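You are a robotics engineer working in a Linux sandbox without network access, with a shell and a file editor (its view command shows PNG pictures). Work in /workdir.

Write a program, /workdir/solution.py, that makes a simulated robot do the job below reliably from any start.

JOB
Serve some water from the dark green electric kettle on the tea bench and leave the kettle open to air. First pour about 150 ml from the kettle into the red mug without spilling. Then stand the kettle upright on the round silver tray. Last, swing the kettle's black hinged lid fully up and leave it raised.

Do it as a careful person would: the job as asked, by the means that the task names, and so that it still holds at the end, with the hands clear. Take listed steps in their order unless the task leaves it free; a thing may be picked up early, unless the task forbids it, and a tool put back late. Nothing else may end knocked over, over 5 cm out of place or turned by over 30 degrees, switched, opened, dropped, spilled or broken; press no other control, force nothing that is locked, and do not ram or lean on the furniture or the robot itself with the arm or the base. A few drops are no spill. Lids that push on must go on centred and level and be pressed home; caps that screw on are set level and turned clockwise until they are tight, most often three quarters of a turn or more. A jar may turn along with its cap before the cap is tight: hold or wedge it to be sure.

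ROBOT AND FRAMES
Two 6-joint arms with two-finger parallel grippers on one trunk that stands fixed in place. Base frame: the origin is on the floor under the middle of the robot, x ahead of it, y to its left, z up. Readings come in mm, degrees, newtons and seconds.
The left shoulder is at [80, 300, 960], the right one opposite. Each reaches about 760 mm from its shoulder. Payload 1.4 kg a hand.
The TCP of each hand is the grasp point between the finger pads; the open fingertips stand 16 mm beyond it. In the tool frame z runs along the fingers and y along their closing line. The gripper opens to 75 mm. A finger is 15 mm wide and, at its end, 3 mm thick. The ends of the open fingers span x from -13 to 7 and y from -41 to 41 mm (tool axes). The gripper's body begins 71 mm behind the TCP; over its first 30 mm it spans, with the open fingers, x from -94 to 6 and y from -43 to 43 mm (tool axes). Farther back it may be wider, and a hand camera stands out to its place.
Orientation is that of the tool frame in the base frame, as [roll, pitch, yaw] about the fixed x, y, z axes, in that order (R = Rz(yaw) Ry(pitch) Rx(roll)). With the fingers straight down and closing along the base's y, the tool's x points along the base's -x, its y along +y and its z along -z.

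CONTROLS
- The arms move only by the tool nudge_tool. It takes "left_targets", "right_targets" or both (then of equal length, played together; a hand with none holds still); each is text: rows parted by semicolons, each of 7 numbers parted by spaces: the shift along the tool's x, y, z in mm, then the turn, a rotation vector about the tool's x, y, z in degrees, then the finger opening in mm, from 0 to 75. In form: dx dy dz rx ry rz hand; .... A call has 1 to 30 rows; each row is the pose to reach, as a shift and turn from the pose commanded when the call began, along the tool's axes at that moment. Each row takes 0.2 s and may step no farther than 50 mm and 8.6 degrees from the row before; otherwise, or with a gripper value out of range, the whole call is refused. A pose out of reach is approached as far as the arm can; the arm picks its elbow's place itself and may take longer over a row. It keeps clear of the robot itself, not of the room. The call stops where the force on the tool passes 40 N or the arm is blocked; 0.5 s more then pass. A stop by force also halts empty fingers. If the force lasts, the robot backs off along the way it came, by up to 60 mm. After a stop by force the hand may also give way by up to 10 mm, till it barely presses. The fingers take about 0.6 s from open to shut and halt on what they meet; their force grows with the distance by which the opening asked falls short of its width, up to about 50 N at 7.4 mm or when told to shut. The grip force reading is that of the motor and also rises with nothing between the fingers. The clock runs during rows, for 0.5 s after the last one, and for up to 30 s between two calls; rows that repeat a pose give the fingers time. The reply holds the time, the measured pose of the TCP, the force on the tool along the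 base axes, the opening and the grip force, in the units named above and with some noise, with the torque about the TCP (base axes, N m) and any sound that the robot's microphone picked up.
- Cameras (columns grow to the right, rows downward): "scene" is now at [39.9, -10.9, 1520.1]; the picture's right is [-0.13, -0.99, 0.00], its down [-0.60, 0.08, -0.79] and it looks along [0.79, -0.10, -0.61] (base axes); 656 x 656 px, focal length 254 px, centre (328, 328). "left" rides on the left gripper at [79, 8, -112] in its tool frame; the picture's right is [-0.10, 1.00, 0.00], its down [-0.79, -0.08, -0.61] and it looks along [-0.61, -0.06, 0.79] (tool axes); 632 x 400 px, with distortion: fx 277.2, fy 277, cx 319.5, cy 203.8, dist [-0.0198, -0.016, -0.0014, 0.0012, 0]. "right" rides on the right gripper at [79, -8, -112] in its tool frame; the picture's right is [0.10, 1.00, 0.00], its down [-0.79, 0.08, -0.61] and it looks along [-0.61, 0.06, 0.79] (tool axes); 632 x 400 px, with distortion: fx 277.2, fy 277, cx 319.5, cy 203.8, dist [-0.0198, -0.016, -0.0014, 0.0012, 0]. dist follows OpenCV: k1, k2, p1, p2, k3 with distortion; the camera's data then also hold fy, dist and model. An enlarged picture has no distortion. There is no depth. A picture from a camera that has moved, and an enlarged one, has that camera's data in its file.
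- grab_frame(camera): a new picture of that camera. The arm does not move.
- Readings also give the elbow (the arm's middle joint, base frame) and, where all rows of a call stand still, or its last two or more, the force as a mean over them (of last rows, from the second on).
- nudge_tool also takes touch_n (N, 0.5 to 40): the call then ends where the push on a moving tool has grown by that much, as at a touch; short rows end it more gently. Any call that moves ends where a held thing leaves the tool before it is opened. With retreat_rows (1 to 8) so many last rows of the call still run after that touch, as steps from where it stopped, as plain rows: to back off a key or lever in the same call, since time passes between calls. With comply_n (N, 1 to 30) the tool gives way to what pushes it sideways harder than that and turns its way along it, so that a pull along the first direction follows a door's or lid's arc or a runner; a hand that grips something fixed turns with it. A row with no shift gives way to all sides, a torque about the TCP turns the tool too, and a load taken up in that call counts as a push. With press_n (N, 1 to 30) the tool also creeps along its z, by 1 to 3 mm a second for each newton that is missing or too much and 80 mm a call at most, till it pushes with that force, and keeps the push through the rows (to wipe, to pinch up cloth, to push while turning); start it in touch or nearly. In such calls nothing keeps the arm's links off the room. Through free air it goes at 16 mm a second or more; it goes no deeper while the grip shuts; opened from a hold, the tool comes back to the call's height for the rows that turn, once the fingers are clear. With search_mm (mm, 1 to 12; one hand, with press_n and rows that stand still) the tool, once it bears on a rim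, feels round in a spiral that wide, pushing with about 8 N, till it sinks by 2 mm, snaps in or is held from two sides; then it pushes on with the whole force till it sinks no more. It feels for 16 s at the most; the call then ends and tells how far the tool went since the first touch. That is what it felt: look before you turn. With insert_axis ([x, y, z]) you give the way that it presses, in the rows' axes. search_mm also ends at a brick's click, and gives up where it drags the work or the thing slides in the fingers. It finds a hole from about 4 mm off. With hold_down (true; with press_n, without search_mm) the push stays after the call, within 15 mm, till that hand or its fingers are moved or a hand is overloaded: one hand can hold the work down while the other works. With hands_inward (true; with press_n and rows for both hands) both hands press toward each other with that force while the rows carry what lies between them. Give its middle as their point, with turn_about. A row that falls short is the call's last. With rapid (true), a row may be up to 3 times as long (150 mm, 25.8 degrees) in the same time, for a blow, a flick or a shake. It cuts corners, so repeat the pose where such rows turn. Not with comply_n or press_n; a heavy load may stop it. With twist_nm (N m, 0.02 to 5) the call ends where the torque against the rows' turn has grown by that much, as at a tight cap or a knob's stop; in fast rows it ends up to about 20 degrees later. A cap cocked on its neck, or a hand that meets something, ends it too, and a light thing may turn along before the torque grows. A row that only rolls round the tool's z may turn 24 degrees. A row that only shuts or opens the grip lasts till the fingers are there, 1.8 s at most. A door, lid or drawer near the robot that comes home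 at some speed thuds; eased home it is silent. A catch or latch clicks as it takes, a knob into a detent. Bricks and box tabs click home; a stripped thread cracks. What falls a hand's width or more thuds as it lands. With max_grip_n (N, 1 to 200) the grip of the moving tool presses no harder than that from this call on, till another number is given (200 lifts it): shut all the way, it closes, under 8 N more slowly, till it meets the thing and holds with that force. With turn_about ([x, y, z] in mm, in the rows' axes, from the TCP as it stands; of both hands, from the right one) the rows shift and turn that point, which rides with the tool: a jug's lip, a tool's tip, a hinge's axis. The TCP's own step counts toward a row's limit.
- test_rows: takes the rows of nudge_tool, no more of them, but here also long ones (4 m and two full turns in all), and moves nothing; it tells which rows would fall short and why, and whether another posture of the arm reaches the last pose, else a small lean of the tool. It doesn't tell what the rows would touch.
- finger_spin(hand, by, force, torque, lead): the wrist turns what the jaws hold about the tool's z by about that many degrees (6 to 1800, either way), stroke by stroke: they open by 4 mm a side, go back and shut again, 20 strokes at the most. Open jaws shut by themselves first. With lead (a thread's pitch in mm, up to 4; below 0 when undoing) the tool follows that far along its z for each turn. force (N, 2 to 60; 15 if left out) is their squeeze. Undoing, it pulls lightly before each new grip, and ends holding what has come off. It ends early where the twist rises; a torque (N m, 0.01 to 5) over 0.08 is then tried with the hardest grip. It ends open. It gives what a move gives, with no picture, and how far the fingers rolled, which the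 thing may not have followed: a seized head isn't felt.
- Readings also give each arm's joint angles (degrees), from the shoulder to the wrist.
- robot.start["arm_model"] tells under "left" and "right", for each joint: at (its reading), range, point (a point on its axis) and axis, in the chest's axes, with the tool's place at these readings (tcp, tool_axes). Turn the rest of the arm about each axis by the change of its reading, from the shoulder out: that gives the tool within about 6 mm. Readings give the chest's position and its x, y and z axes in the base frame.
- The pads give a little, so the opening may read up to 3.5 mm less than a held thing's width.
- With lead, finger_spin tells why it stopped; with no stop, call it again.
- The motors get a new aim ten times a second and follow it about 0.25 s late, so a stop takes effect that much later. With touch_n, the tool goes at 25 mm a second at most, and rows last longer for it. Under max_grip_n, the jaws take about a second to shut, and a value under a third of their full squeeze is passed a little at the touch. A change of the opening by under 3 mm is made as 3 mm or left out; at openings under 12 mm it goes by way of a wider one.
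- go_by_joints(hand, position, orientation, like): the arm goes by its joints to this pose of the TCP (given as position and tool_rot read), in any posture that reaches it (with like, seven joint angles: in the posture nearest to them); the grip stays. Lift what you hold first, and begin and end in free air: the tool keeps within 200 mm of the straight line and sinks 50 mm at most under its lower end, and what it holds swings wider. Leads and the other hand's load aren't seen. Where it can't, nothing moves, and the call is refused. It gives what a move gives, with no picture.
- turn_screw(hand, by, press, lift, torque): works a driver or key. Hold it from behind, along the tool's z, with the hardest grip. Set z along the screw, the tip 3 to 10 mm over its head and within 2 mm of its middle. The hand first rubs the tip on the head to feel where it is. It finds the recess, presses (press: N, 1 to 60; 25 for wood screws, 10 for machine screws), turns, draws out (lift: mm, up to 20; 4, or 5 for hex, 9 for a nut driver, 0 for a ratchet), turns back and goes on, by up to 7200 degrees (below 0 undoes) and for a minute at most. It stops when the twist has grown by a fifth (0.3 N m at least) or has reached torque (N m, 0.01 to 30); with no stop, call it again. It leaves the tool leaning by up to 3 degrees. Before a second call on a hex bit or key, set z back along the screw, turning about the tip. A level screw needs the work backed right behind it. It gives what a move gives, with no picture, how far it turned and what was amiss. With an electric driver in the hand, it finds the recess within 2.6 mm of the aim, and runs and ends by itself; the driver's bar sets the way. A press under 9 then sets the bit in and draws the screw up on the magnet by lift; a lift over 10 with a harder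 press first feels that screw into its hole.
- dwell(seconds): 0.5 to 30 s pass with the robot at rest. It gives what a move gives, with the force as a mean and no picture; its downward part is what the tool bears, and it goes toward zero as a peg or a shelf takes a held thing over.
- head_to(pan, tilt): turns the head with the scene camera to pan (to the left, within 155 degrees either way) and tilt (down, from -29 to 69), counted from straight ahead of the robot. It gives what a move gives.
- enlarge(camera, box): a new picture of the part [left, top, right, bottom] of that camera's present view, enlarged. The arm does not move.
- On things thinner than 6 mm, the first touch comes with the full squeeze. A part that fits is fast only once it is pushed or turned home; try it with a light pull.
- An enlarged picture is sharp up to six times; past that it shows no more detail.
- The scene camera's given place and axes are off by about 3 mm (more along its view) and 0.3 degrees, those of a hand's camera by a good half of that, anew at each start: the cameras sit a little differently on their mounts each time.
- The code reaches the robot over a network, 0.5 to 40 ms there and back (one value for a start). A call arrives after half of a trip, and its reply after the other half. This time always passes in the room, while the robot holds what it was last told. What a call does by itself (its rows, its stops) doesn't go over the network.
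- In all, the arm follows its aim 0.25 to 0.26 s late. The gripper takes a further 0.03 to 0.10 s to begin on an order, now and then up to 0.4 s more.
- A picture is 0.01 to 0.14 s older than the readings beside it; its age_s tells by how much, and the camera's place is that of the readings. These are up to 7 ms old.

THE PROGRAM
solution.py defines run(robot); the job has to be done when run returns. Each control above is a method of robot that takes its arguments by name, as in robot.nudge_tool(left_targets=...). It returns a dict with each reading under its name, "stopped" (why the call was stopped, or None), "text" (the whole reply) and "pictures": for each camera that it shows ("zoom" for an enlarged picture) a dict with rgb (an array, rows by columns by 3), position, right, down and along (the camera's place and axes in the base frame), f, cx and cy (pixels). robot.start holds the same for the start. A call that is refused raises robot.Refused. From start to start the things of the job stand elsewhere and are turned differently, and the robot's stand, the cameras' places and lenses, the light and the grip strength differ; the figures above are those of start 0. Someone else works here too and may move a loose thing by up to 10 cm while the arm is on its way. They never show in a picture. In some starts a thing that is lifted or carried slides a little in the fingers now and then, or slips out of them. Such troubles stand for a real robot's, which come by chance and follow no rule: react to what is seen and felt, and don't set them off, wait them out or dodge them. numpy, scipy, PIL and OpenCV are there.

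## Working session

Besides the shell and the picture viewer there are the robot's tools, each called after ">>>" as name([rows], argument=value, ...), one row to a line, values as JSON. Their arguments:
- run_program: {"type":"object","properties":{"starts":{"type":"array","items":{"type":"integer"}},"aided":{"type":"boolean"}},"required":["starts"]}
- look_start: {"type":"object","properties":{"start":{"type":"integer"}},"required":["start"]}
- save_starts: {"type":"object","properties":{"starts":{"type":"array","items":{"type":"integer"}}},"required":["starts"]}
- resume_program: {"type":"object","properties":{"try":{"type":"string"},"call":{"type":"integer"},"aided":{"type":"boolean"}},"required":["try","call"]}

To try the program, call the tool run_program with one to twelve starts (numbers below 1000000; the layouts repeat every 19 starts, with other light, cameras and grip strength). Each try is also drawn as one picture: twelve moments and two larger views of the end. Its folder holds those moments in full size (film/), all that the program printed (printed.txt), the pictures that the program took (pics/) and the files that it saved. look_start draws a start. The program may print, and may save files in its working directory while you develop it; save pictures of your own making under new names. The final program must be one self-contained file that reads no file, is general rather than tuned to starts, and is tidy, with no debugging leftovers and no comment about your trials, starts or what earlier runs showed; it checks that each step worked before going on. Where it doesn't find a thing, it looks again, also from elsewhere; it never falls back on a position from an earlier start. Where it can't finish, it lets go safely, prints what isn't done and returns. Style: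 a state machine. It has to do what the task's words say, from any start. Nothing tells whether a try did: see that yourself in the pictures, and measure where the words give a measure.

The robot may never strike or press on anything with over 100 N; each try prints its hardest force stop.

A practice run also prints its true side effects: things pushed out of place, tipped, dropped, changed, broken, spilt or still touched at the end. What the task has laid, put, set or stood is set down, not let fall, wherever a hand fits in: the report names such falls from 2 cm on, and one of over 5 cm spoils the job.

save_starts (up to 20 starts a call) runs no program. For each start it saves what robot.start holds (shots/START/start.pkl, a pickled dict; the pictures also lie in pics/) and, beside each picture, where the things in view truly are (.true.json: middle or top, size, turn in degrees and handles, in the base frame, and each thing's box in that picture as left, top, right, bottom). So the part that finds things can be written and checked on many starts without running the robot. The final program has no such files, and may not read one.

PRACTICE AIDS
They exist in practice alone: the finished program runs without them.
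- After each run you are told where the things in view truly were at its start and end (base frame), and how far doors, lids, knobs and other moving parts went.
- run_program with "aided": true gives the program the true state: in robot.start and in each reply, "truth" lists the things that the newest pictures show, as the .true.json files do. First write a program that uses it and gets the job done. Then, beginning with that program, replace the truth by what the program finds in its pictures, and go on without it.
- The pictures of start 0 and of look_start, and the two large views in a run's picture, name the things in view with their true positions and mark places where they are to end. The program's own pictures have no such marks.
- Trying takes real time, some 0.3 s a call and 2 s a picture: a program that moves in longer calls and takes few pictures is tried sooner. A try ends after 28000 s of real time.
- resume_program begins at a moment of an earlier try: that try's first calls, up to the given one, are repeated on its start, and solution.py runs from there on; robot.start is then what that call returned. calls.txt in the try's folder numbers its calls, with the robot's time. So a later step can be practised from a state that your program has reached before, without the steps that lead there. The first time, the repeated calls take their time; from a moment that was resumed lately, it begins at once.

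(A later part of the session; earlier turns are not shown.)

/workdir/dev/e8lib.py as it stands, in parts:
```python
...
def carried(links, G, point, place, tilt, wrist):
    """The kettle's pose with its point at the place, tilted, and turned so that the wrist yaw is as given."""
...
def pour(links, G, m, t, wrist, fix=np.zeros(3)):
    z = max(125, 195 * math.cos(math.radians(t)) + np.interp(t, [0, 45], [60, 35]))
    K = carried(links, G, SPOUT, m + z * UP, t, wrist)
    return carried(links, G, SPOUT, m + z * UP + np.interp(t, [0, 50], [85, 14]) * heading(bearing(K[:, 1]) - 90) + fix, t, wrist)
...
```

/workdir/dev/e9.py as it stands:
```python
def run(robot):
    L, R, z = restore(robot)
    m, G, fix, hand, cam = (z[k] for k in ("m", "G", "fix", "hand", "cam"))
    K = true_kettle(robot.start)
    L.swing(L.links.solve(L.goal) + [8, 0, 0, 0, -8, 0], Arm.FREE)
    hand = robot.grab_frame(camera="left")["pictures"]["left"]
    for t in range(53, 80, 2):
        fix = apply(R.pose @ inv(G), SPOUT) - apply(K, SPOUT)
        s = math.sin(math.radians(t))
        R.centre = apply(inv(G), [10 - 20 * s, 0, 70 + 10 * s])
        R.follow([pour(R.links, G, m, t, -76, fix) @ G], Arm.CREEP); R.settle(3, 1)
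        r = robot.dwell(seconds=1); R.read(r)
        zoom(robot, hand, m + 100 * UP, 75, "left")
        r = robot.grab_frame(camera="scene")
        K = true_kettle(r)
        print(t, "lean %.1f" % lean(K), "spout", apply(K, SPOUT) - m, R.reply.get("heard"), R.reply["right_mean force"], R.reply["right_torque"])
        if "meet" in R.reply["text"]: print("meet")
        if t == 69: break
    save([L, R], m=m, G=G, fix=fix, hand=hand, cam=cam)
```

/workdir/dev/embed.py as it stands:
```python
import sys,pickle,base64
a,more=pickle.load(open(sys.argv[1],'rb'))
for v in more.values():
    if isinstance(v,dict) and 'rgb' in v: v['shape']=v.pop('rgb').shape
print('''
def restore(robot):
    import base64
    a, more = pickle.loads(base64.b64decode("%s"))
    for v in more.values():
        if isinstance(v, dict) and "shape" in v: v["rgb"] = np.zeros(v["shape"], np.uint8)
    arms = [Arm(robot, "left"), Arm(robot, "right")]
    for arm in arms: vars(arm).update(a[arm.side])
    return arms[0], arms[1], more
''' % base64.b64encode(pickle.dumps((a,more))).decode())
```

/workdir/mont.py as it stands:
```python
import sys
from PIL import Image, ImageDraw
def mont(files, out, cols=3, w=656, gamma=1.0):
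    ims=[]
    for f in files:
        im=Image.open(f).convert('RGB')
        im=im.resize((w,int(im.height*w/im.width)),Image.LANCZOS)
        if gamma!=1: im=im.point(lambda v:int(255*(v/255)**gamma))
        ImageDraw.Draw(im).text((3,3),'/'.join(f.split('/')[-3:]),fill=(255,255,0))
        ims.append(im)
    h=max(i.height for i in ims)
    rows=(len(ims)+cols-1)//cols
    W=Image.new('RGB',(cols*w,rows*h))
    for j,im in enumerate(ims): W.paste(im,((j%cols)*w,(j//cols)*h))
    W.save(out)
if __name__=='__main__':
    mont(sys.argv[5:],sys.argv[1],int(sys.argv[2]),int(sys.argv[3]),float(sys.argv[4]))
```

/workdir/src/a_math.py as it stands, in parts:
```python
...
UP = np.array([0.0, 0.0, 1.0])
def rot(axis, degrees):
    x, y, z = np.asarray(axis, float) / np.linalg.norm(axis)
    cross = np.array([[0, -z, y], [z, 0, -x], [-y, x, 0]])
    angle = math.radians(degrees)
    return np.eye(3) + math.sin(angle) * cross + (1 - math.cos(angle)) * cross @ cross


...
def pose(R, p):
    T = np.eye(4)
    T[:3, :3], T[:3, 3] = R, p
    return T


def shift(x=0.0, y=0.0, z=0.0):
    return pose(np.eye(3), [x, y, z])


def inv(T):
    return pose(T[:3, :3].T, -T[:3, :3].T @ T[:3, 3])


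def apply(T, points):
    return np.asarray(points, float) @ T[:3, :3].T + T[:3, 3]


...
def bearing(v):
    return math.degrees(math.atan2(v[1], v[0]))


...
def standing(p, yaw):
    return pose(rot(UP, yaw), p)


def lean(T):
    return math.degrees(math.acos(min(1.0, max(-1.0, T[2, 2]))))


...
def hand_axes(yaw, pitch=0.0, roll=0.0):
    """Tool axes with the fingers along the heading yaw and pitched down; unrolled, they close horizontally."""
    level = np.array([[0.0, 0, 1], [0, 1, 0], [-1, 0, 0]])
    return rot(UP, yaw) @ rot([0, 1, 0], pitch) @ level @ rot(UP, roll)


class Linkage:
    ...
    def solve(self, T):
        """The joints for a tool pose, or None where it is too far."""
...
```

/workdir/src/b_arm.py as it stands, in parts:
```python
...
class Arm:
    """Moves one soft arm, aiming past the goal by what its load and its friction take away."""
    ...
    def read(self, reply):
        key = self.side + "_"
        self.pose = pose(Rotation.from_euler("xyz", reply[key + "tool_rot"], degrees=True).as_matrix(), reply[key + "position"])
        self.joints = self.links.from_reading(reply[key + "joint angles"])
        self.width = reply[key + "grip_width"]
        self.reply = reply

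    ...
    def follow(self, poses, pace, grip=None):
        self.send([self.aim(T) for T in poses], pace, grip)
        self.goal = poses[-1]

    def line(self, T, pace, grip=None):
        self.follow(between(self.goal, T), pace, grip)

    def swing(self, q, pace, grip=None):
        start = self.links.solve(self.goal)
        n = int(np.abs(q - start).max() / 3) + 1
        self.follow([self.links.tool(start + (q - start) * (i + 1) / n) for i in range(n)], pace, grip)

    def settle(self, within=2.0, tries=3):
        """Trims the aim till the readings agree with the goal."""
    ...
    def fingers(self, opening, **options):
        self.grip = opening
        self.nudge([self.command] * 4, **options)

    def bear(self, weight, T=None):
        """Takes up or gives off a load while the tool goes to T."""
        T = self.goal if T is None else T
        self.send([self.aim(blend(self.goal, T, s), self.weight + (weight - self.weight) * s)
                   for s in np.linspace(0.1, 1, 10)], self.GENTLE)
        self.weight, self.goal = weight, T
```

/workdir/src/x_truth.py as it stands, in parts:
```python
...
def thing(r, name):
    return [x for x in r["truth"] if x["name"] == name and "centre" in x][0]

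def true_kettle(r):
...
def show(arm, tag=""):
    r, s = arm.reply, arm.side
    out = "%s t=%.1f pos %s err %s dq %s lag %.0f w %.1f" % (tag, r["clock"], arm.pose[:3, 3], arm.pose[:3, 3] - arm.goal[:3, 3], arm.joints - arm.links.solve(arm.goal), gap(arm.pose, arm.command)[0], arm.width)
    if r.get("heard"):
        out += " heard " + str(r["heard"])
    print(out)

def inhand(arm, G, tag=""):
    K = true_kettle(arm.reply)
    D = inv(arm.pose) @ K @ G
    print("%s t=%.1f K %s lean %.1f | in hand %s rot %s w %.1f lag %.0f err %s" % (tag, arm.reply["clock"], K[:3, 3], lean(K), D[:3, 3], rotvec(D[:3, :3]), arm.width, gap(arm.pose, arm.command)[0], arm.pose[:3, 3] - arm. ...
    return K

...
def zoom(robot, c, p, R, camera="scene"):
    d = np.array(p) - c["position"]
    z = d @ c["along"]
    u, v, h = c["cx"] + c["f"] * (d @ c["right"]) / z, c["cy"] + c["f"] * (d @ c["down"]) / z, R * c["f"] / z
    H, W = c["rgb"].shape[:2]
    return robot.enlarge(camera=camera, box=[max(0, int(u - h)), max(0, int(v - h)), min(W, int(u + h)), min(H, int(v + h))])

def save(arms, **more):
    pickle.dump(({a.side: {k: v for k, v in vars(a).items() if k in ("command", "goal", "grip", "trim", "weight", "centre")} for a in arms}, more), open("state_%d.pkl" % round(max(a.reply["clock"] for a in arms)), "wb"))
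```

View /tmp/m.png

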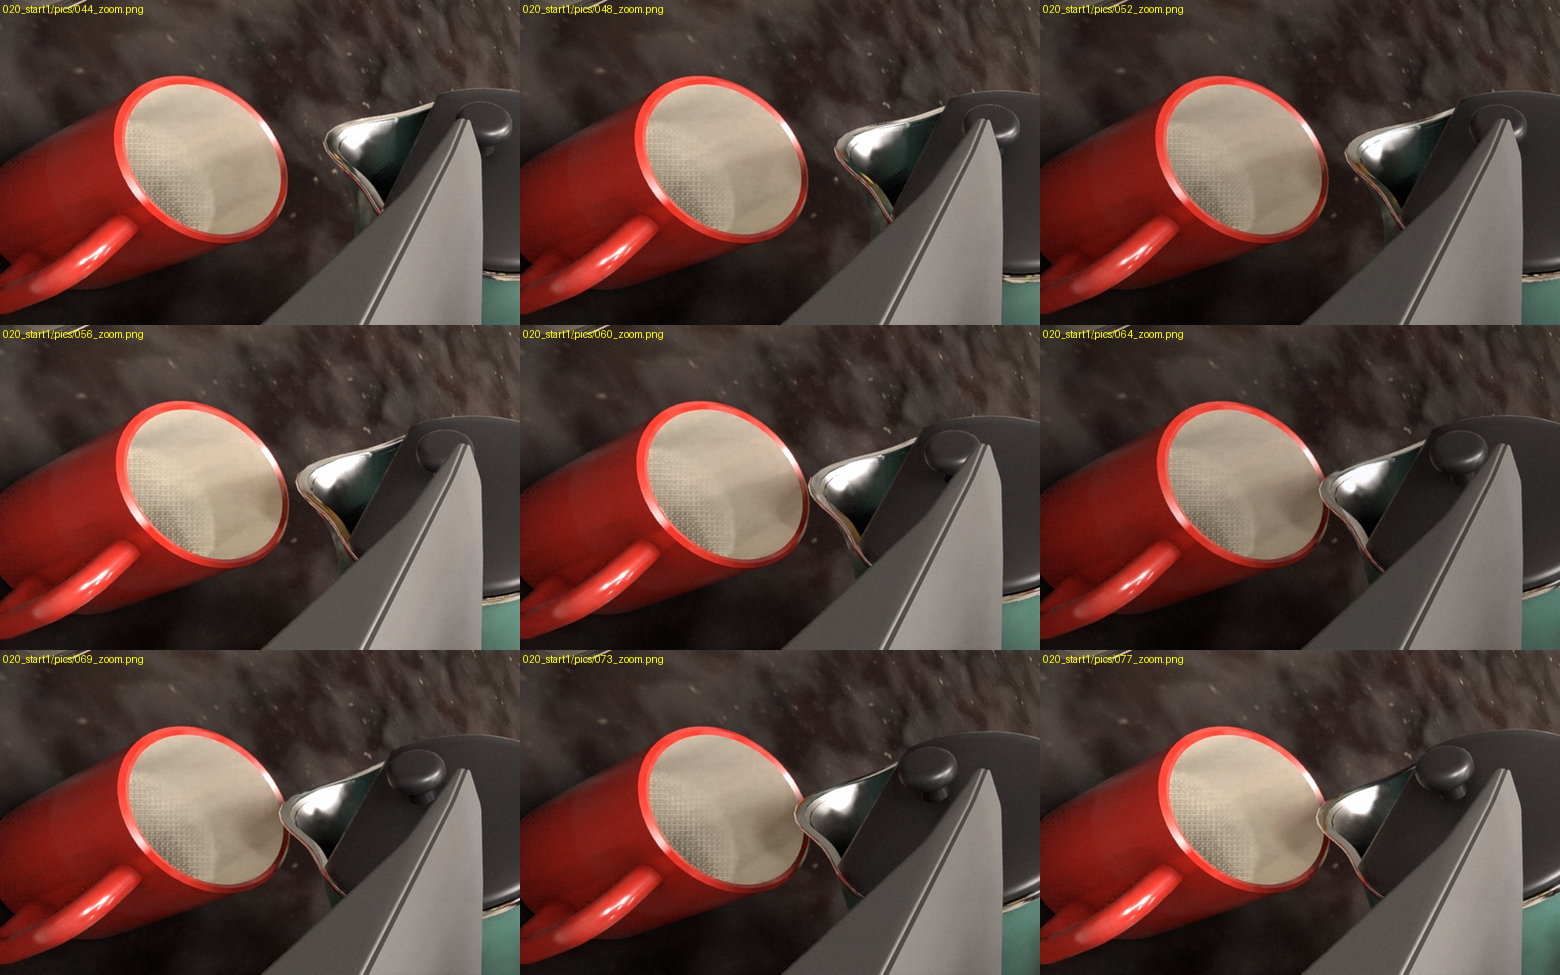

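```bash
cd /workdir && python3 - <<'E'
s=open('dev/e9.py').read()
s=s.replace('''    L.swing(L.links.solve(L.goal) + [8, 0, 0, 0, -8, 0], Arm.FREE)
''','').replace("range(53, 80, 2)","np.arange(71, 84, 1.5)").replace("if t == 69: break","").replace('''    K = true_kettle(robot.start)
''','''    K = true_kettle(robot.grab_frame(camera="scene"))
''').replace("r = robot.dwell(seconds=1); R.read(r)","zoom(robot, hand, m + 100 * UP, 75, 'left'); r = robot.dwell(seconds=2); R.read(r)").replace("R.settle(3, 1)","")
open('dev/e9.py','w').write(s)
E
python3 dev/embed.py runs/020_start1/state_*.pkl > /tmp/st.py; cat src/a_math.py src/b_arm.py src/x_truth.py dev/e8lib.py /tmp/st.py dev/e9.py > solution.py; tail -1 runs/020_start1/calls.txt
```

```text
67 88.6 s grab_frame
```

>>> resume_program(try="runs/020_start1", call=65, aided=true)

```text
start 1: the program ran to its end; ended at 121 s after 47 calls; force stops 0; side effects: kettle tipped; kettle is still touched; picture: runs/021_start1/film.png
truly, at the start (base frame, mm): kettle middle [550.0, 149.0, 1018.0], turned -90.0 degrees; mug middle [531.0, -308.0, 969.0], turned 104.0 degrees; serving tray top [550.0, -60.0, 922.0], turned 0.0 degrees; kettle lid middle [551.0, 177.0, 1119.0], turned to -0.0 degrees (shut 0.0, open 82.0); kettle switch middle [453.0, 125.0, 942.0], turned to -0.0 degrees (shut 0.0, open 14.0); saucer middle [670.0, 280.0, 928.0], turned -115.0 degrees; spoons drawer middle [528.0, 121.0, 764.0], slid to 0.0 (shut 0.0, open 336.0); tokens drawer middle [528.0, -330.0, 764.0], slid to 0.0 (shut 0.0, open 336.0); tea glass middle [660.0, -380.0, 966.0], turned 150.0 degrees; serving tray middle [550.0, -60.0, 930.0], turned 0.0 degrees
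truly, at the end (base frame, mm): kettle middle [412.0, -373.0, 1134.0], turned -178.0 degrees; mug middle [531.0, -308.0, 969.0], turned 104.0 degrees; serving tray top [550.0, -60.0, 922.0], turned 0.0 degrees; kettle lid middle [509.0, -334.0, 1126.0], turned to -0.0 degrees (shut 0.0, open 82.0); kettle switch middle [302.0, -314.0, 1135.0], turned to -0.0 degrees (shut 0.0, open 14.0); serving tray middle [550.0, -60.0, 930.0], turned 0.0 degrees; tea glass middle [660.0, -380.0, 966.0], turned 150.0 degrees; coffee pot middle [748.0, -265.0, 978.0], turned -85.0 degrees; coffee pot middle [749.0, -139.0, 972.0], turned -80.0 degrees; tea plunger middle [934.0, -260.0, 1138.0], slid to -0.0 (shut 0.0, open 12.0); steel jug middle [793.0, -406.0, 980.0], turned -160.0 degrees
truly, parts that move: kettle lid turns from 0 (shut) to 82 (open) degrees: -0 at the start, -0 to -0 on the way, -0 at the end; kettle switch turns from 0 (shut) to 14 (open) degrees: -0 at the start, -0 to -0 on the way, -0 at the end; spoons drawer slides from 0 (shut) to 336 (open) mm: 0 at the start, 0 to 0 on the way, 0 at the end; tokens drawer slides from 0 (shut) to 336 (open) mm: 0 at the start, 0 to 0 on the way, 0 at the end; tea plunger slides from 0 (shut) to 12 (open) mm: -0 at the start, -0 to -0 on the way, -0 at the end
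71.0 lean 68.6 spout [-11.3  -6.5 124.2] None [-3.82, -1.39, -13.07] [-0.03, -0.15, 0.02]
72.5 lean 70.0 spout [-11.   -6.4 124. ] None [-3.67, -1.72, -13.07] [0.01, -0.22, -0.07]
74.0 lean 71.8 spout [-12.6  -7.2 123. ] None [-3.68, -1.89, -13.23] [0.02, -0.25, -0.04]
75.5 lean 72.9 spout [-11.4  -3.9 125.3] None [-3.61, -1.64, -12.58] [0.0, -0.27, -0.04]
77.0 lean 74.2 spout [-12.6  -5.3 124.1] None [-4.27, -1.15, -13.21] [0.01, -0.34, -0.06]
78.5 lean 76.3 spout [-13.8  -8.1 124.2] None [-4.15, -1.09, -12.82] [-0.02, -0.34, -0.06]
80.0 lean 77.5 spout [-11.8  -7.6 124.5] None [-3.42, -1.49, -12.38] [0.04, -0.36, -0.06]
81.5 lean 78.8 spout [-13.1  -7.5 123.3] None [-4.69, -1.9, -13.27] [0.06, -0.38, -0.02]
83.0 lean 78.6 spout [-12.9  -7.2 124.1] None [-4.61, -2.13, -12.94] [0.06, -0.42, -0.02]
```

```bash
cd /workdir && python3 - <<'E'
import glob
from PIL import Image
fs=sorted(glob.glob('runs/021_start1/pics/*zoom.png'))[-18:]
W=Image.new('RGB',(6*300,3*260))
for i,f in enumerate(fs):
    im=Image.open(f).convert('RGB').crop((130,70,430,330)); W.paste(im,((i%6)*300,(i//6)*260))
W.save('/tmp/m.png'); print(fs[0],im.size)
E
```

```text
runs/021_start1/pics/085_zoom.png (300, 260)
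```

View /tmp/m.png

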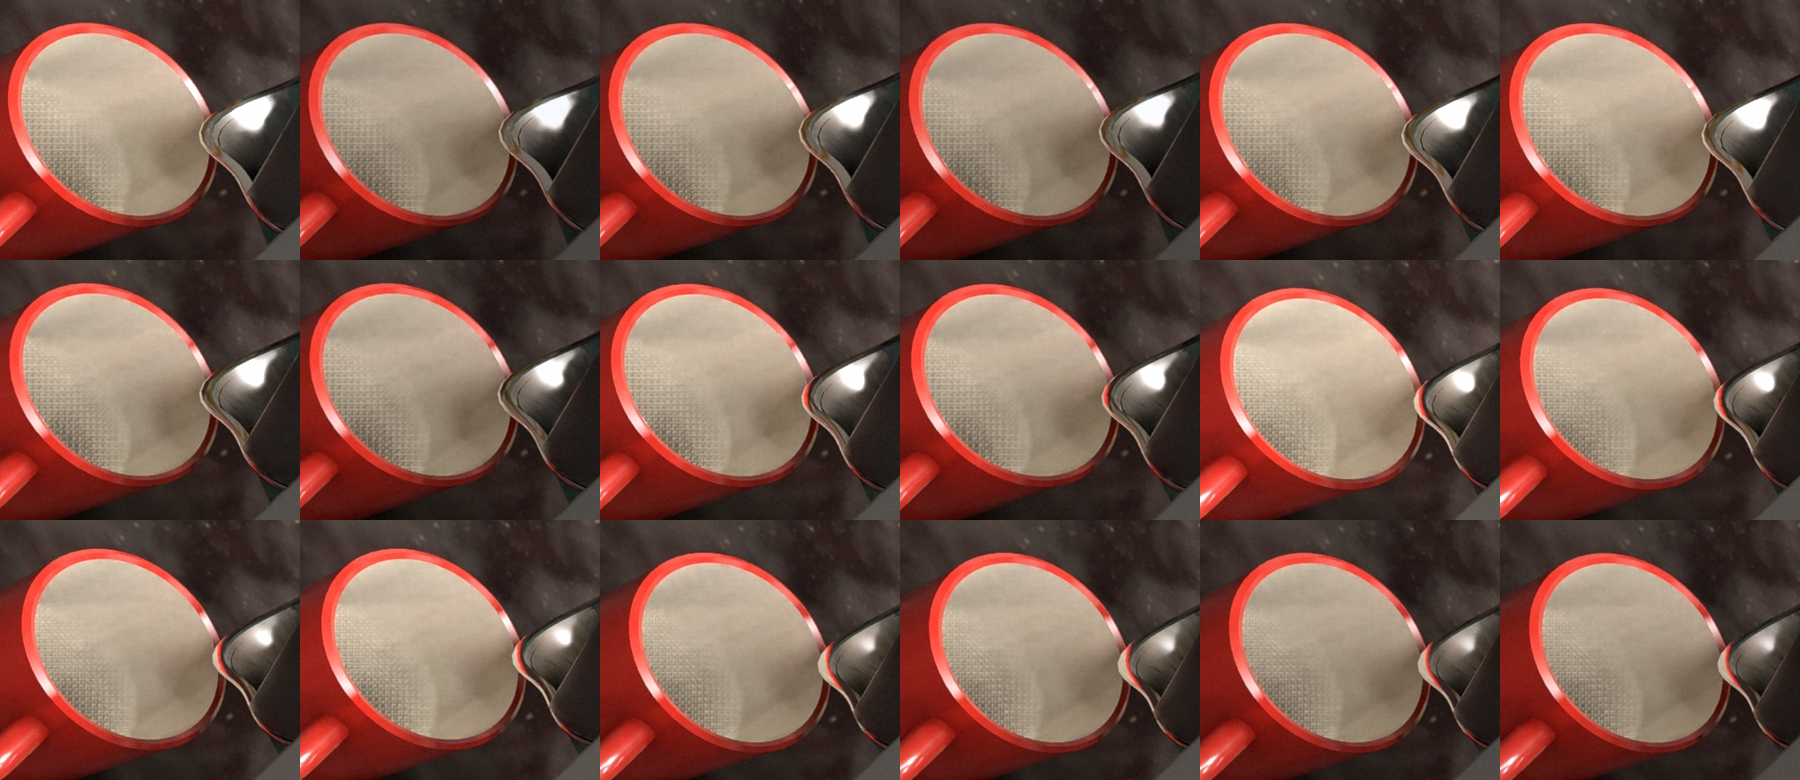

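```bash
cd /workdir && python3 - <<'E'
s=open('dev/e9.py').read()
s=s.replace('''    hand = robot.grab''','''    L.line(shift(10, 30, 25) @ L.goal, Arm.GENTLE) if False else L.swing(L.links.solve(L.goal) + [4, -4, 0, 0, 2, 0], Arm.GENTLE, 0)
    hand = robot.grab''').replace("np.arange(71, 84, 1.5)","np.arange(80, 98, 2)")
open('dev/e9.py','w').write(s)
E
python3 dev/embed.py runs/021_start1/state_*.pkl > /tmp/st.py; cat src/a_math.py src/b_arm.py src/x_truth.py dev/e8lib.py /tmp/st.py dev/e9.py > solution.py; tail -3 runs/021_start1/calls.txt
```

```text
110 120.8 s dwell
111 120.8 s enlarge
112 120.9 s grab_frame
```

>>> resume_program(try="runs/021_start1", call=110, aided=true)

```text
start 1: the program ran to its end; ended at 161 s after 48 calls; force stops 0; side effects: kettle tipped; kettle is still touched; picture: runs/022_start1/film.png
truly, at the start (base frame, mm): kettle middle [550.0, 149.0, 1018.0], turned -90.0 degrees; mug middle [531.0, -308.0, 969.0], turned 104.0 degrees; serving tray top [550.0, -60.0, 922.0], turned 0.0 degrees; kettle lid middle [551.0, 177.0, 1119.0], turned to -0.0 degrees (shut 0.0, open 82.0); kettle switch middle [453.0, 125.0, 942.0], turned to -0.0 degrees (shut 0.0, open 14.0); saucer middle [670.0, 280.0, 928.0], turned -115.0 degrees; spoons drawer middle [528.0, 121.0, 764.0], slid to 0.0 (shut 0.0, open 336.0); tokens drawer middle [528.0, -330.0, 764.0], slid to 0.0 (shut 0.0, open 336.0); tea glass middle [660.0, -380.0, 966.0], turned 150.0 degrees; serving tray middle [550.0, -60.0, 930.0], turned 0.0 degrees
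truly, at the end (base frame, mm): kettle middle [433.0, -365.0, 1160.0], turned 97.0 degrees; mug middle [531.0, -308.0, 969.0], turned 104.0 degrees; serving tray top [550.0, -60.0, 922.0], turned 0.0 degrees; kettle lid middle [524.0, -324.0, 1128.0], turned to 0.0 degrees (shut 0.0, open 82.0); tea glass middle [660.0, -380.0, 966.0], turned 150.0 degrees; serving tray middle [550.0, -60.0, 930.0], turned 0.0 degrees; coffee pot middle [749.0, -139.0, 972.0], turned -80.0 degrees; coffee pot middle [748.0, -265.0, 978.0], turned -85.0 degrees; tea plunger middle [934.0, -260.0, 1138.0], slid to -0.0 (shut 0.0, open 12.0); steel jug middle [793.0, -406.0, 980.0], turned -160.0 degrees
truly, parts that move: kettle lid turns from 0 (shut) to 82 (open) degrees: -0 at the start, -0 to -0 on the way, 0 at the end; kettle switch turns from 0 (shut) to 14 (open) degrees: -0 at the start, -0 to -0 on the way, -0 at the end; spoons drawer slides from 0 (shut) to 336 (open) mm: 0 at the start, 0 to 0 on the way, 0 at the end; tokens drawer slides from 0 (shut) to 336 (open) mm: 0 at the start, 0 to 0 on the way, 0 at the end; tea plunger slides from 0 (shut) to 12 (open) mm: -0 at the start, -0 to -0 on the way, -0 at the end; sugar plunger slides from 0 (shut) to 12 (open) mm: -0 at the start, -0 to -0 on the way, -0 at the end
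80 lean 76.6 spout [ -8.1  -4.2 121.1] None [4.22, 1.07, -9.03] [0.05, -0.32, -0.09]
82 lean 78.1 spout [-11.9  -6.5 122.3] None [-3.93, -1.6, -13.39] [0.07, -0.38, -0.05]
84 lean 79.9 spout [-11.4  -6.2 123.2] None [-2.68, -1.42, -11.97] [0.11, -0.37, -0.02]
86 lean 81.8 spout [-12.4  -6.7 122.6] None [-4.32, -1.78, -13.27] [0.12, -0.44, -0.02]
88 lean 84.1 spout [-13.4  -7.2 123.8] None [-2.66, -1.33, -11.12] [0.13, -0.42, -0.02]
90 lean 86.1 spout [-13.7  -8.2 122.3] None [-4.36, -1.93, -12.82] [0.14, -0.5, -0.01]
92 lean 88.7 spout [-15.2  -7.5 123.5] None [-3.58, -1.61, -11.99] [0.15, -0.49, -0.03]
94 lean 90.4 spout [-14.   -8.7 124.9] None [-3.65, -1.77, -12.04] [0.2, -0.51, -0.02]
96 lean 92.2 spout [-14.3  -8.1 125.7] None [-4.35, -2.09, -12.06] [0.25, -0.55, 0.0]
```

```bash
cd /workdir && python3 - <<'E'
import glob
from PIL import Image
fs=sorted(glob.glob('runs/022_start1/pics/*zoom.png'))[-18:]
W=Image.new('RGB',(6*300,3*260))
for i,f in enumerate(fs):
    im=Image.open(f).convert('RGB').crop((150,70,450,330)); W.paste(im,((i%6)*300,(i//6)*260))
W.save('/tmp/m.png'); print(fs[0],im.size)
E
```

```text
runs/022_start1/pics/138_zoom.png (300, 260)
```

View /tmp/m.png

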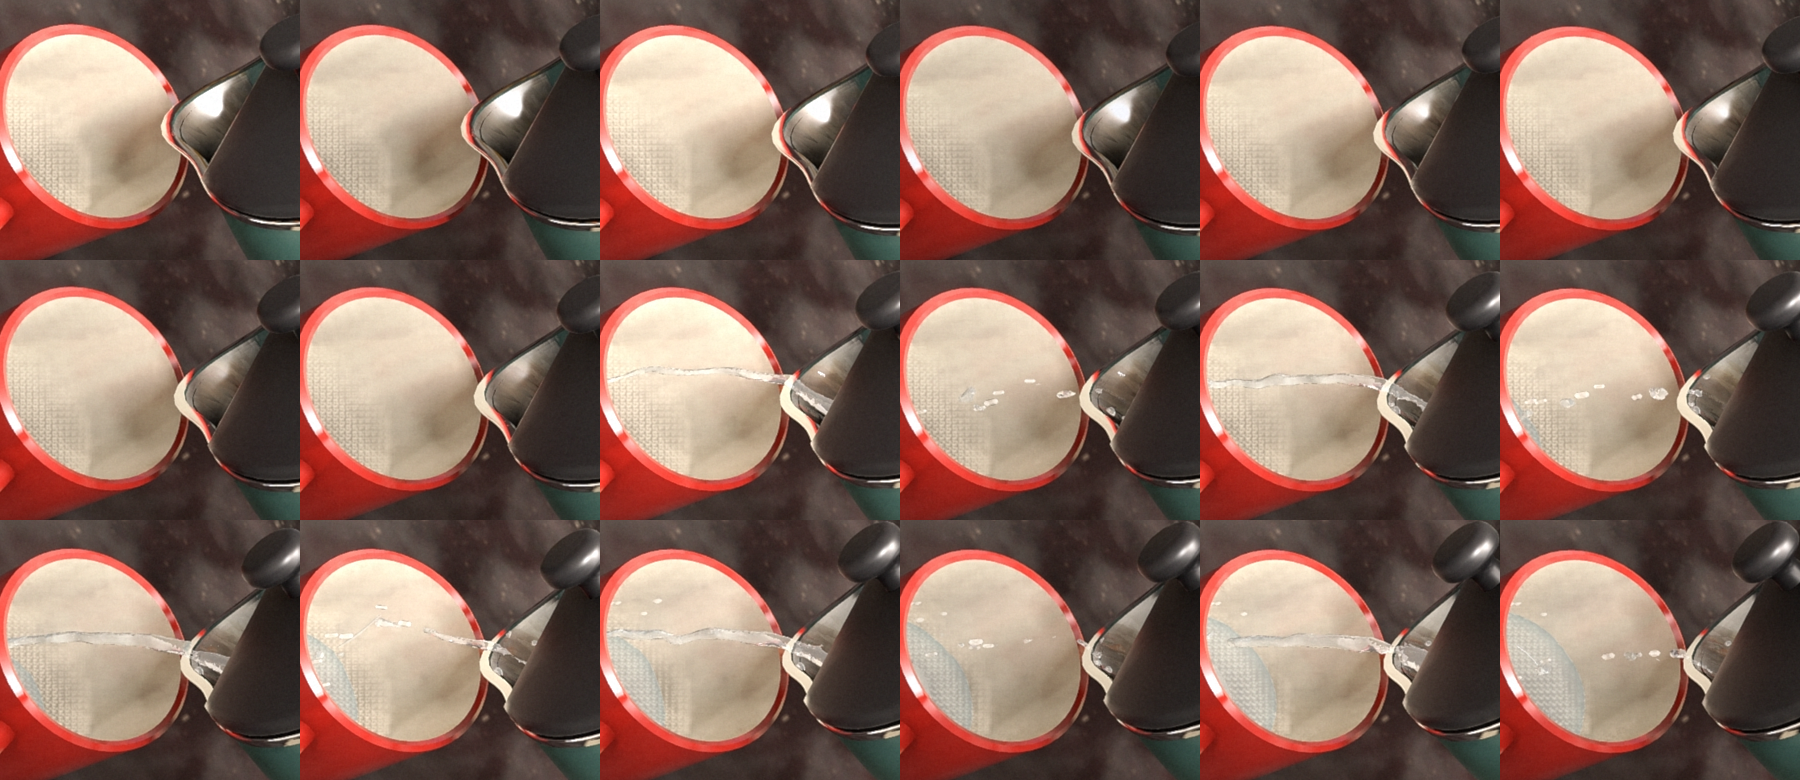

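```bash
cd /workdir && python3 - <<'E'
import glob,cv2,numpy as np
fs=sorted(glob.glob('runs/022_start1/pics/*zoom.png'))[-18:]
out=[]
for f in (fs[7],fs[11],fs[13],fs[17]):
    im=cv2.imread(f)[70:330,110:410]
    b=cv2.GaussianBlur(im.astype(np.float32),(0,0),1.5)
    r=np.log((b[...,0]+5)/(b[...,2]+5))
    g=cv2.cvtColor(np.clip((r+0.35)*600,0,255).astype(np.uint8),cv2.COLOR_GRAY2BGR)
    out.append(cv2.resize(np.vstack([im,g]),None,fx=1.5,fy=1.5))
cv2.imwrite('/tmp/m.png',np.hstack(out))
print(im[190,75],im[190,160],im[60,110], r[190,75],r[190,160],r[60,110])
E
cat runs/022_start1/pics/$(ls runs/022_start1/pics | grep zoom.json | tail -1)
```

```text
[124 132 247] [119 143 159] [184 206 224] -0.664553 -0.2854504 -0.19395417
{"position": [568.2, -38.8, 1308.2], "right": [-0.3945, -0.2049, 0.8958], "down": [-0.8927, 0.3167, -0.3207], "along": [-0.2179, -0.9261, -0.3079], "f": 934.0, "cx": 806.0, "cy": 122.1, "age_s": 0.035}
```

View /tmp/m.png

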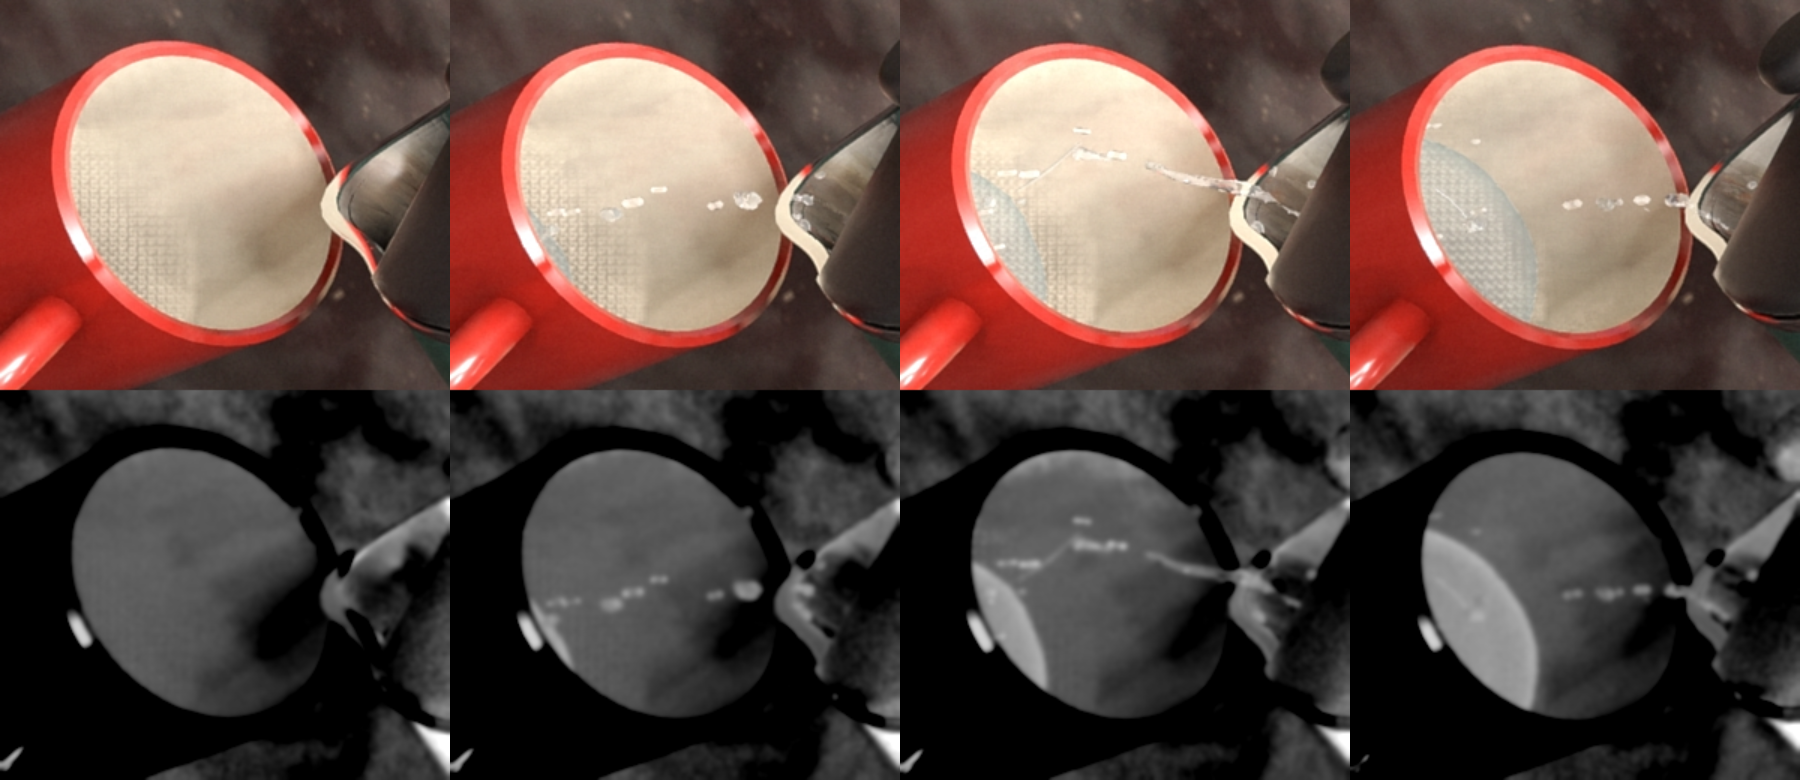

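```bash
cd /workdir && cat > dev/e10.py <<'E'
def lidnow(r):
    return thing(r, "kettle lid")["now"]
def run(robot):
    L, R, z = restore(robot)
    m, G, fix, hand, cam = (z[k] for k in ("m", "G", "fix", "hand", "cam"))
    R.weight = 9.2
    R.follow([pour(R.links, G, m, t, -76, fix) @ G for t in np.linspace(94, 60, 8)], Arm.LOADED)
    zoom(robot, hand, m + 100 * UP, 75, "left")
    L.swing(np.array([-20, 15, 40, 40, 0, 100]), Arm.FREE, 75); L.swing(np.array([10, -55, 135, 20, 0, 0.0]), Arm.FREE)
    R.centre = apply(inv(G), [10, 0, 70])
    R.follow([pour(R.links, G, m, t, -76, fix) @ G for t in np.linspace(60, 0, 12)], Arm.LOADED)
    robot.grab_frame(camera="scene")
    O = np.zeros(3); tray = np.array([550, -60, 922.0])
    a = (R.goal @ inv(G))[:3, 3]
    R.follow([carried(R.links, G, O, a * (1 - s) + (tray + 50 * UP) * s, 0, -76) @ G for s in np.linspace(0, 1, 20)], Arm.LOADED); R.settle(3, 2)
    K = inhand(R, G, "over tray")
    R.line(shift(*(tray - K[:3, 3]) + 5 * UP) @ R.goal, Arm.CREEP); inhand(R, G, "low")
    R.bear(0, shift(z=-8) @ R.goal); inhand(R, G, "down")
    R.fingers(54); inhand(R, G, "open")
    R.line(R.goal @ shift(z=-60), Arm.GENTLE); K = inhand(R, G, "away")
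    R.swing(R.links.solve(shift(z=120) @ R.goal), Arm.FREE); R.swing(np.array([-10, -55, 135, 20, 0, 0.0]), Arm.FREE)
    K = standing(K[:3, 3], bearing(K[:, 0]))
    N = pose(hand_axes(90), [-15, 0, 222])
    L.swing(L.links.solve(K @ shift(z=30) @ N @ shift(z=-60)), Arm.FREE, 50); L.settle()
    robot.grab_frame(camera="left")
    L.line(K @ N, Arm.GENTLE); L.settle(); robot.grab_frame(camera="left")
    robot.grab_frame(camera="scene"); zoom(robot, cam, apply(K, [0, 0, 200]), 120)
    L.fingers(0); show(L, "knob")
    for a in (0, 5, 10, 20, 30, 40, 50, 60, 70, 80, 90):
        L.line(K @ shift(59.3, 0, 199) @ pose(rot([0, 1, 0], a), O) @ shift(-59.3, 0, -199) @ N, Arm.CREEP)
        Kt = true_kettle(L.reply)
        print(a, "lid", lidnow(L.reply), "K", Kt[:3, 3] - K[:3, 3], "lean %.1f" % lean(Kt), "err", L.pose[:3, 3] - L.goal[:3, 3], L.reply["left_wrist_force"], L.reply["left_torque"], L.width, L.reply.get("heard"))
    zoom(robot, cam, apply(K, [0, 0, 200]), 160)
    L.fingers(45); L.line(L.goal @ shift(z=-80), Arm.GENTLE)
    r = robot.dwell(seconds=3); print(lidnow(r))
    zoom(robot, cam, apply(K, [0, 0, 200]), 160)
E
python3 dev/embed.py runs/022_start1/state_*.pkl > /tmp/st.py; cat src/a_math.py src/b_arm.py src/x_truth.py dev/e8lib.py /tmp/st.py dev/e10.py > solution.py; tail -3 runs/022_start1/calls.txt
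```

```text
156 160.5 s dwell
157 160.5 s enlarge
158 160.5 s grab_frame
```

>>> resume_program(try="runs/022_start1", call=156, aided=true)

```text
start 1: the program ran to its end; ended at 241 s after 40 calls; force stops 0; side effects: none; picture: runs/023_start1/film.png
truly, at the start (base frame, mm): kettle middle [550.0, 149.0, 1018.0], turned -90.0 degrees; mug middle [531.0, -308.0, 969.0], turned 104.0 degrees; serving tray top [550.0, -60.0, 922.0], turned 0.0 degrees; kettle lid middle [551.0, 177.0, 1119.0], turned to -0.0 degrees (shut 0.0, open 82.0); kettle switch middle [453.0, 125.0, 942.0], turned to -0.0 degrees (shut 0.0, open 14.0); saucer middle [670.0, 280.0, 928.0], turned -115.0 degrees; spoons drawer middle [528.0, 121.0, 764.0], slid to 0.0 (shut 0.0, open 336.0); tokens drawer middle [528.0, -330.0, 764.0], slid to 0.0 (shut 0.0, open 336.0); tea glass middle [660.0, -380.0, 966.0], turned 150.0 degrees; serving tray middle [550.0, -60.0, 930.0], turned 0.0 degrees
truly, at the end (base frame, mm): kettle middle [539.0, -78.0, 1022.0], turned -113.0 degrees; mug middle [534.0, -306.0, 969.0], turned 98.0 degrees; serving tray top [550.0, -60.0, 922.0], turned 0.0 degrees; kettle lid middle [550.0, -52.0, 1123.0], turned to -0.0 degrees (shut 0.0, open 82.0); kettle switch middle [441.0, -62.0, 946.0], turned to 0.0 degrees (shut 0.0, open 14.0); serving tray middle [550.0, -60.0, 930.0], turned 0.0 degrees; tea glass middle [660.0, -380.0, 966.0], turned 150.0 degrees; tokens drawer middle [528.0, -330.0, 764.0], slid to 0.0 (shut 0.0, open 336.0); coffee pot middle [749.0, -139.0, 972.0], turned -80.0 degrees
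truly, parts that move: kettle lid turns from 0 (shut) to 82 (open) degrees: -0 at the start, -0 to -0 on the way, -0 at the end; kettle switch turns from 0 (shut) to 14 (open) degrees: -0 at the start, -0 to -0 on the way, 0 at the end; spoons drawer slides from 0 (shut) to 336 (open) mm: 0 at the start, 0 to 0 on the way, 0 at the end; tokens drawer slides from 0 (shut) to 336 (open) mm: 0 at the start, 0 to 0 on the way, 0 at the end; tea plunger slides from 0 (shut) to 12 (open) mm: -0 at the start, -0 to -0 on the way, -0 at the end; sugar plunger slides from 0 (shut) to 12 (open) mm: -0 at the start, -0 to -0 on the way, -0 at the end; coffee plunger slides from 0 (shut) to 12 (open) mm: -0 at the start, -0 to -0 on the way, -0 at the end
over tray t=185.3 K [547.3 -55.5 977.4] lean 9.2 | in hand [ 2.5 -2.8 -2.1] rot [7.2 9.6 0.1] w 21.1 lag 64 err [ 0.1 -0.4  2.7]
low t=188.7 K [552.7 -49.6 936. ] lean 9.3 | in hand [ 2.8 -1.7 -3.5] rot [ 7.1  9.6 -0.1] w 21.1 lag 55 err [ 3.9  6.7 10.8]
down t=191.0 K [554.5 -49.2 935.7] lean 9.2 | in hand [-0.3 -3.2 -3.7] rot [7.4 9.5 1. ] w 21.1 lag 17 err [ 4.9  7.4 13.6]
open t=192.9 K [550.8 -50.7 924.1] lean 0.2 | in hand [ 0.9  7.1 21.2] rot [-13.7   0.4  -0.9] w 54.1 lag 14 err [ 4.2  8.7 11. ]
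away t=195.1 K [550.8 -50.7 924.1] lean 0.2 | in hand [-3.2  5.7 76.6] rot [-13.5   0.6  -0.8] w 54.1 lag 9 err [8.3 6.3 6.2]
knob t=208.8 pos [ 556.   -38.  1146.8] err [-0.7 -1.1  0.7] dq [-0.1  0.   0.  -0.1 -0.1 -0. ] lag 3 w 0.0
0 lid -0.0 K [0. 0. 0.] lean 0.2 err [-0.7 -1.1  0.7] [-3.0, 2.1, -0.5] [0.07, 0.03, 0.01] 0.0 None
5 lid -0.0 K [0. 0. 0.] lean 0.2 err [1.1 1.  3.7] [-3.5, 3.1, -2.1] [-0.05, -0.02, -0.01] 0.0 None
10 lid -0.0 K [0. 0. 0.] lean 0.2 err [2.  0.9 4.5] [-3.7, 3.5, -1.6] [-0.09, -0.04, 0.0] 0.0 None
20 lid -0.0 K [0. 0. 0.] lean 0.2 err [2.1 1.2 4.6] [-3.1, 3.1, -1.2] [-0.06, -0.03, -0.03] 0.0 None
30 lid -0.0 K [0. 0. 0.] lean 0.2 err [1.7 2.  5.2] [0.2, 1.1, -0.7] [-0.03, 0.01, -0.07] 0.0 None
40 lid -0.0 K [0. 0. 0.] lean 0.2 err [2.2 2.  3.7] [-4.0, 3.8, -2.6] [-0.08, -0.01, -0.02] 0.0 None
50 lid -0.0 K [0. 0. 0.] lean 0.2 err [1.8 1.5 3.8] [-3.1, 4.6, -2.6] [-0.1, -0.02, 0.0] 0.0 None
60 lid -0.0 K [0. 0. 0.] lean 0.2 err [2.1 2.3 3. ] [-3.5, 4.6, -3.0] [-0.01, 0.0, -0.03] 0.0 None
70 lid -0.0 K [0. 0. 0.] lean 0.2 err [1.7 1.7 2.7] [-3.0, 4.1, -2.5] [0.0, 0.04, -0.03] 0.0 None
80 lid -0.0 K [0. 0. 0.] lean 0.2 err [2.7 2.  5.1] [1.2, -1.7, 1.0] [0.05, 0.05, 0.01] 0.0 None
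90 lid -0.0 K [0. 0. 0.] lean 0.2 err [2.6 2.2 6.8] [-3.6, 5.6, -1.7] [-0.05, -0.04, -0.02] 0.0 None
-0.0
```

```bash
cd /workdir && python3 mont.py /tmp/m.png 3 560 0.7 $(ls runs/023_start1/pics/*.png | tail -6 | head -4 | grep -v scene)
```

```text
(no output)
```

View /tmp/m.png

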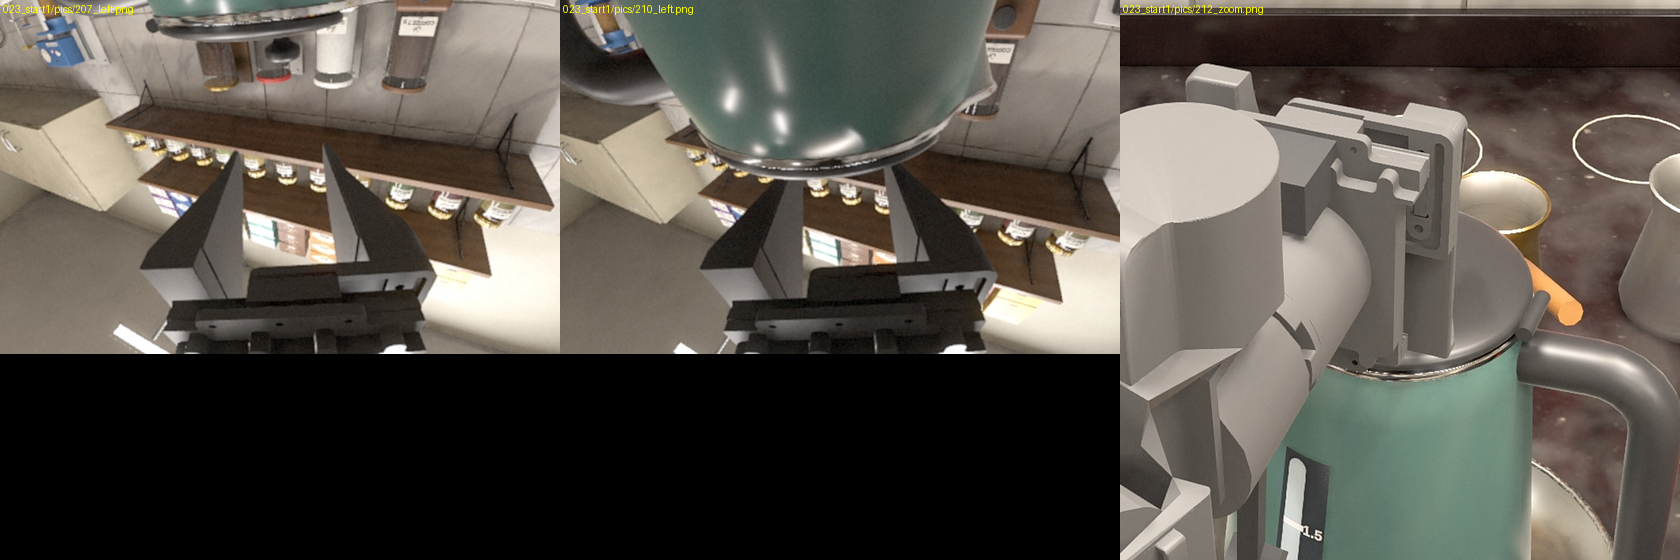

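```bash
cd /workdir && tail -34 runs/023_start1/calls.txt | head -14; cat > dev/e11.py <<'E'
def lidnow(r):
    return thing(r, "kettle lid")["now"]
def run(robot):
    L, R = Arm(robot, "left"), Arm(robot, "right")
    r = robot.grab_frame(camera="scene"); cam = r["pictures"]["scene"]
    K = true_kettle(r); O = np.zeros(3)
    K = standing(K[:3, 3], bearing(K[:, 0]))
    N = pose(hand_axes(90, 10), [-15, 0, 218]) @ shift(z=5)
    L.swing(L.links.solve(K @ shift(z=35) @ N), Arm.FREE, 55); L.settle()
    for dz in (15, 5, 0, -5, -10, -15):
        L.line(K @ shift(z=dz) @ N, Arm.CREEP); show(L, "dz %d" % dz); print(L.reply["left_wrist_force"])
    L.fingers(0); show(L, "knob")
    N = shift(z=-5) @ N
    for a in (0, 5, 10, 20, 30, 40, 50, 60, 70, 80, 90):
        L.line(K @ shift(59.3, 0, 199) @ pose(rot([0, 1, 0], a), O) @ shift(-59.3, 0, -199) @ N, Arm.CREEP)
        Kt = true_kettle(L.reply)
        print(a, "lid", lidnow(L.reply), "K", Kt[:3, 3] - K[:3, 3], "lean %.1f" % lean(Kt), "err", L.pose[:3, 3] - L.goal[:3, 3], L.reply["left_wrist_force"], L.reply["left_torque"], L.width, L.reply.get("heard"), "knob", apply(inv(L.pose), thing(L.reply, "kettle lid")["handles"][0]))
    zoom(robot, cam, apply(K, [0, 0, 200]), 160)
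    L.fingers(45); L.line(L.goal @ shift(z=-80), Arm.GENTLE)
    r = robot.dwell(seconds=3); print(lidnow(r))
    zoom(robot, cam, apply(K, [0, 0, 200]), 160)
E
cat src/a_math.py src/b_arm.py src/x_truth.py dev/e11.py > solution.py
```

```text
163 184.6 s nudge_tool
164 185.3 s nudge_tool
165 188.7 s nudge_tool
166 191.0 s nudge_tool
167 192.9 s nudge_tool
168 195.1 s nudge_tool
169 196.8 s nudge_tool
170 199.5 s nudge_tool
171 202.8 s nudge_tool
172 203.6 s nudge_tool
173 204.3 s nudge_tool
174 204.3 s grab_frame
175 206.4 s nudge_tool
176 207.2 s nudge_tool
```

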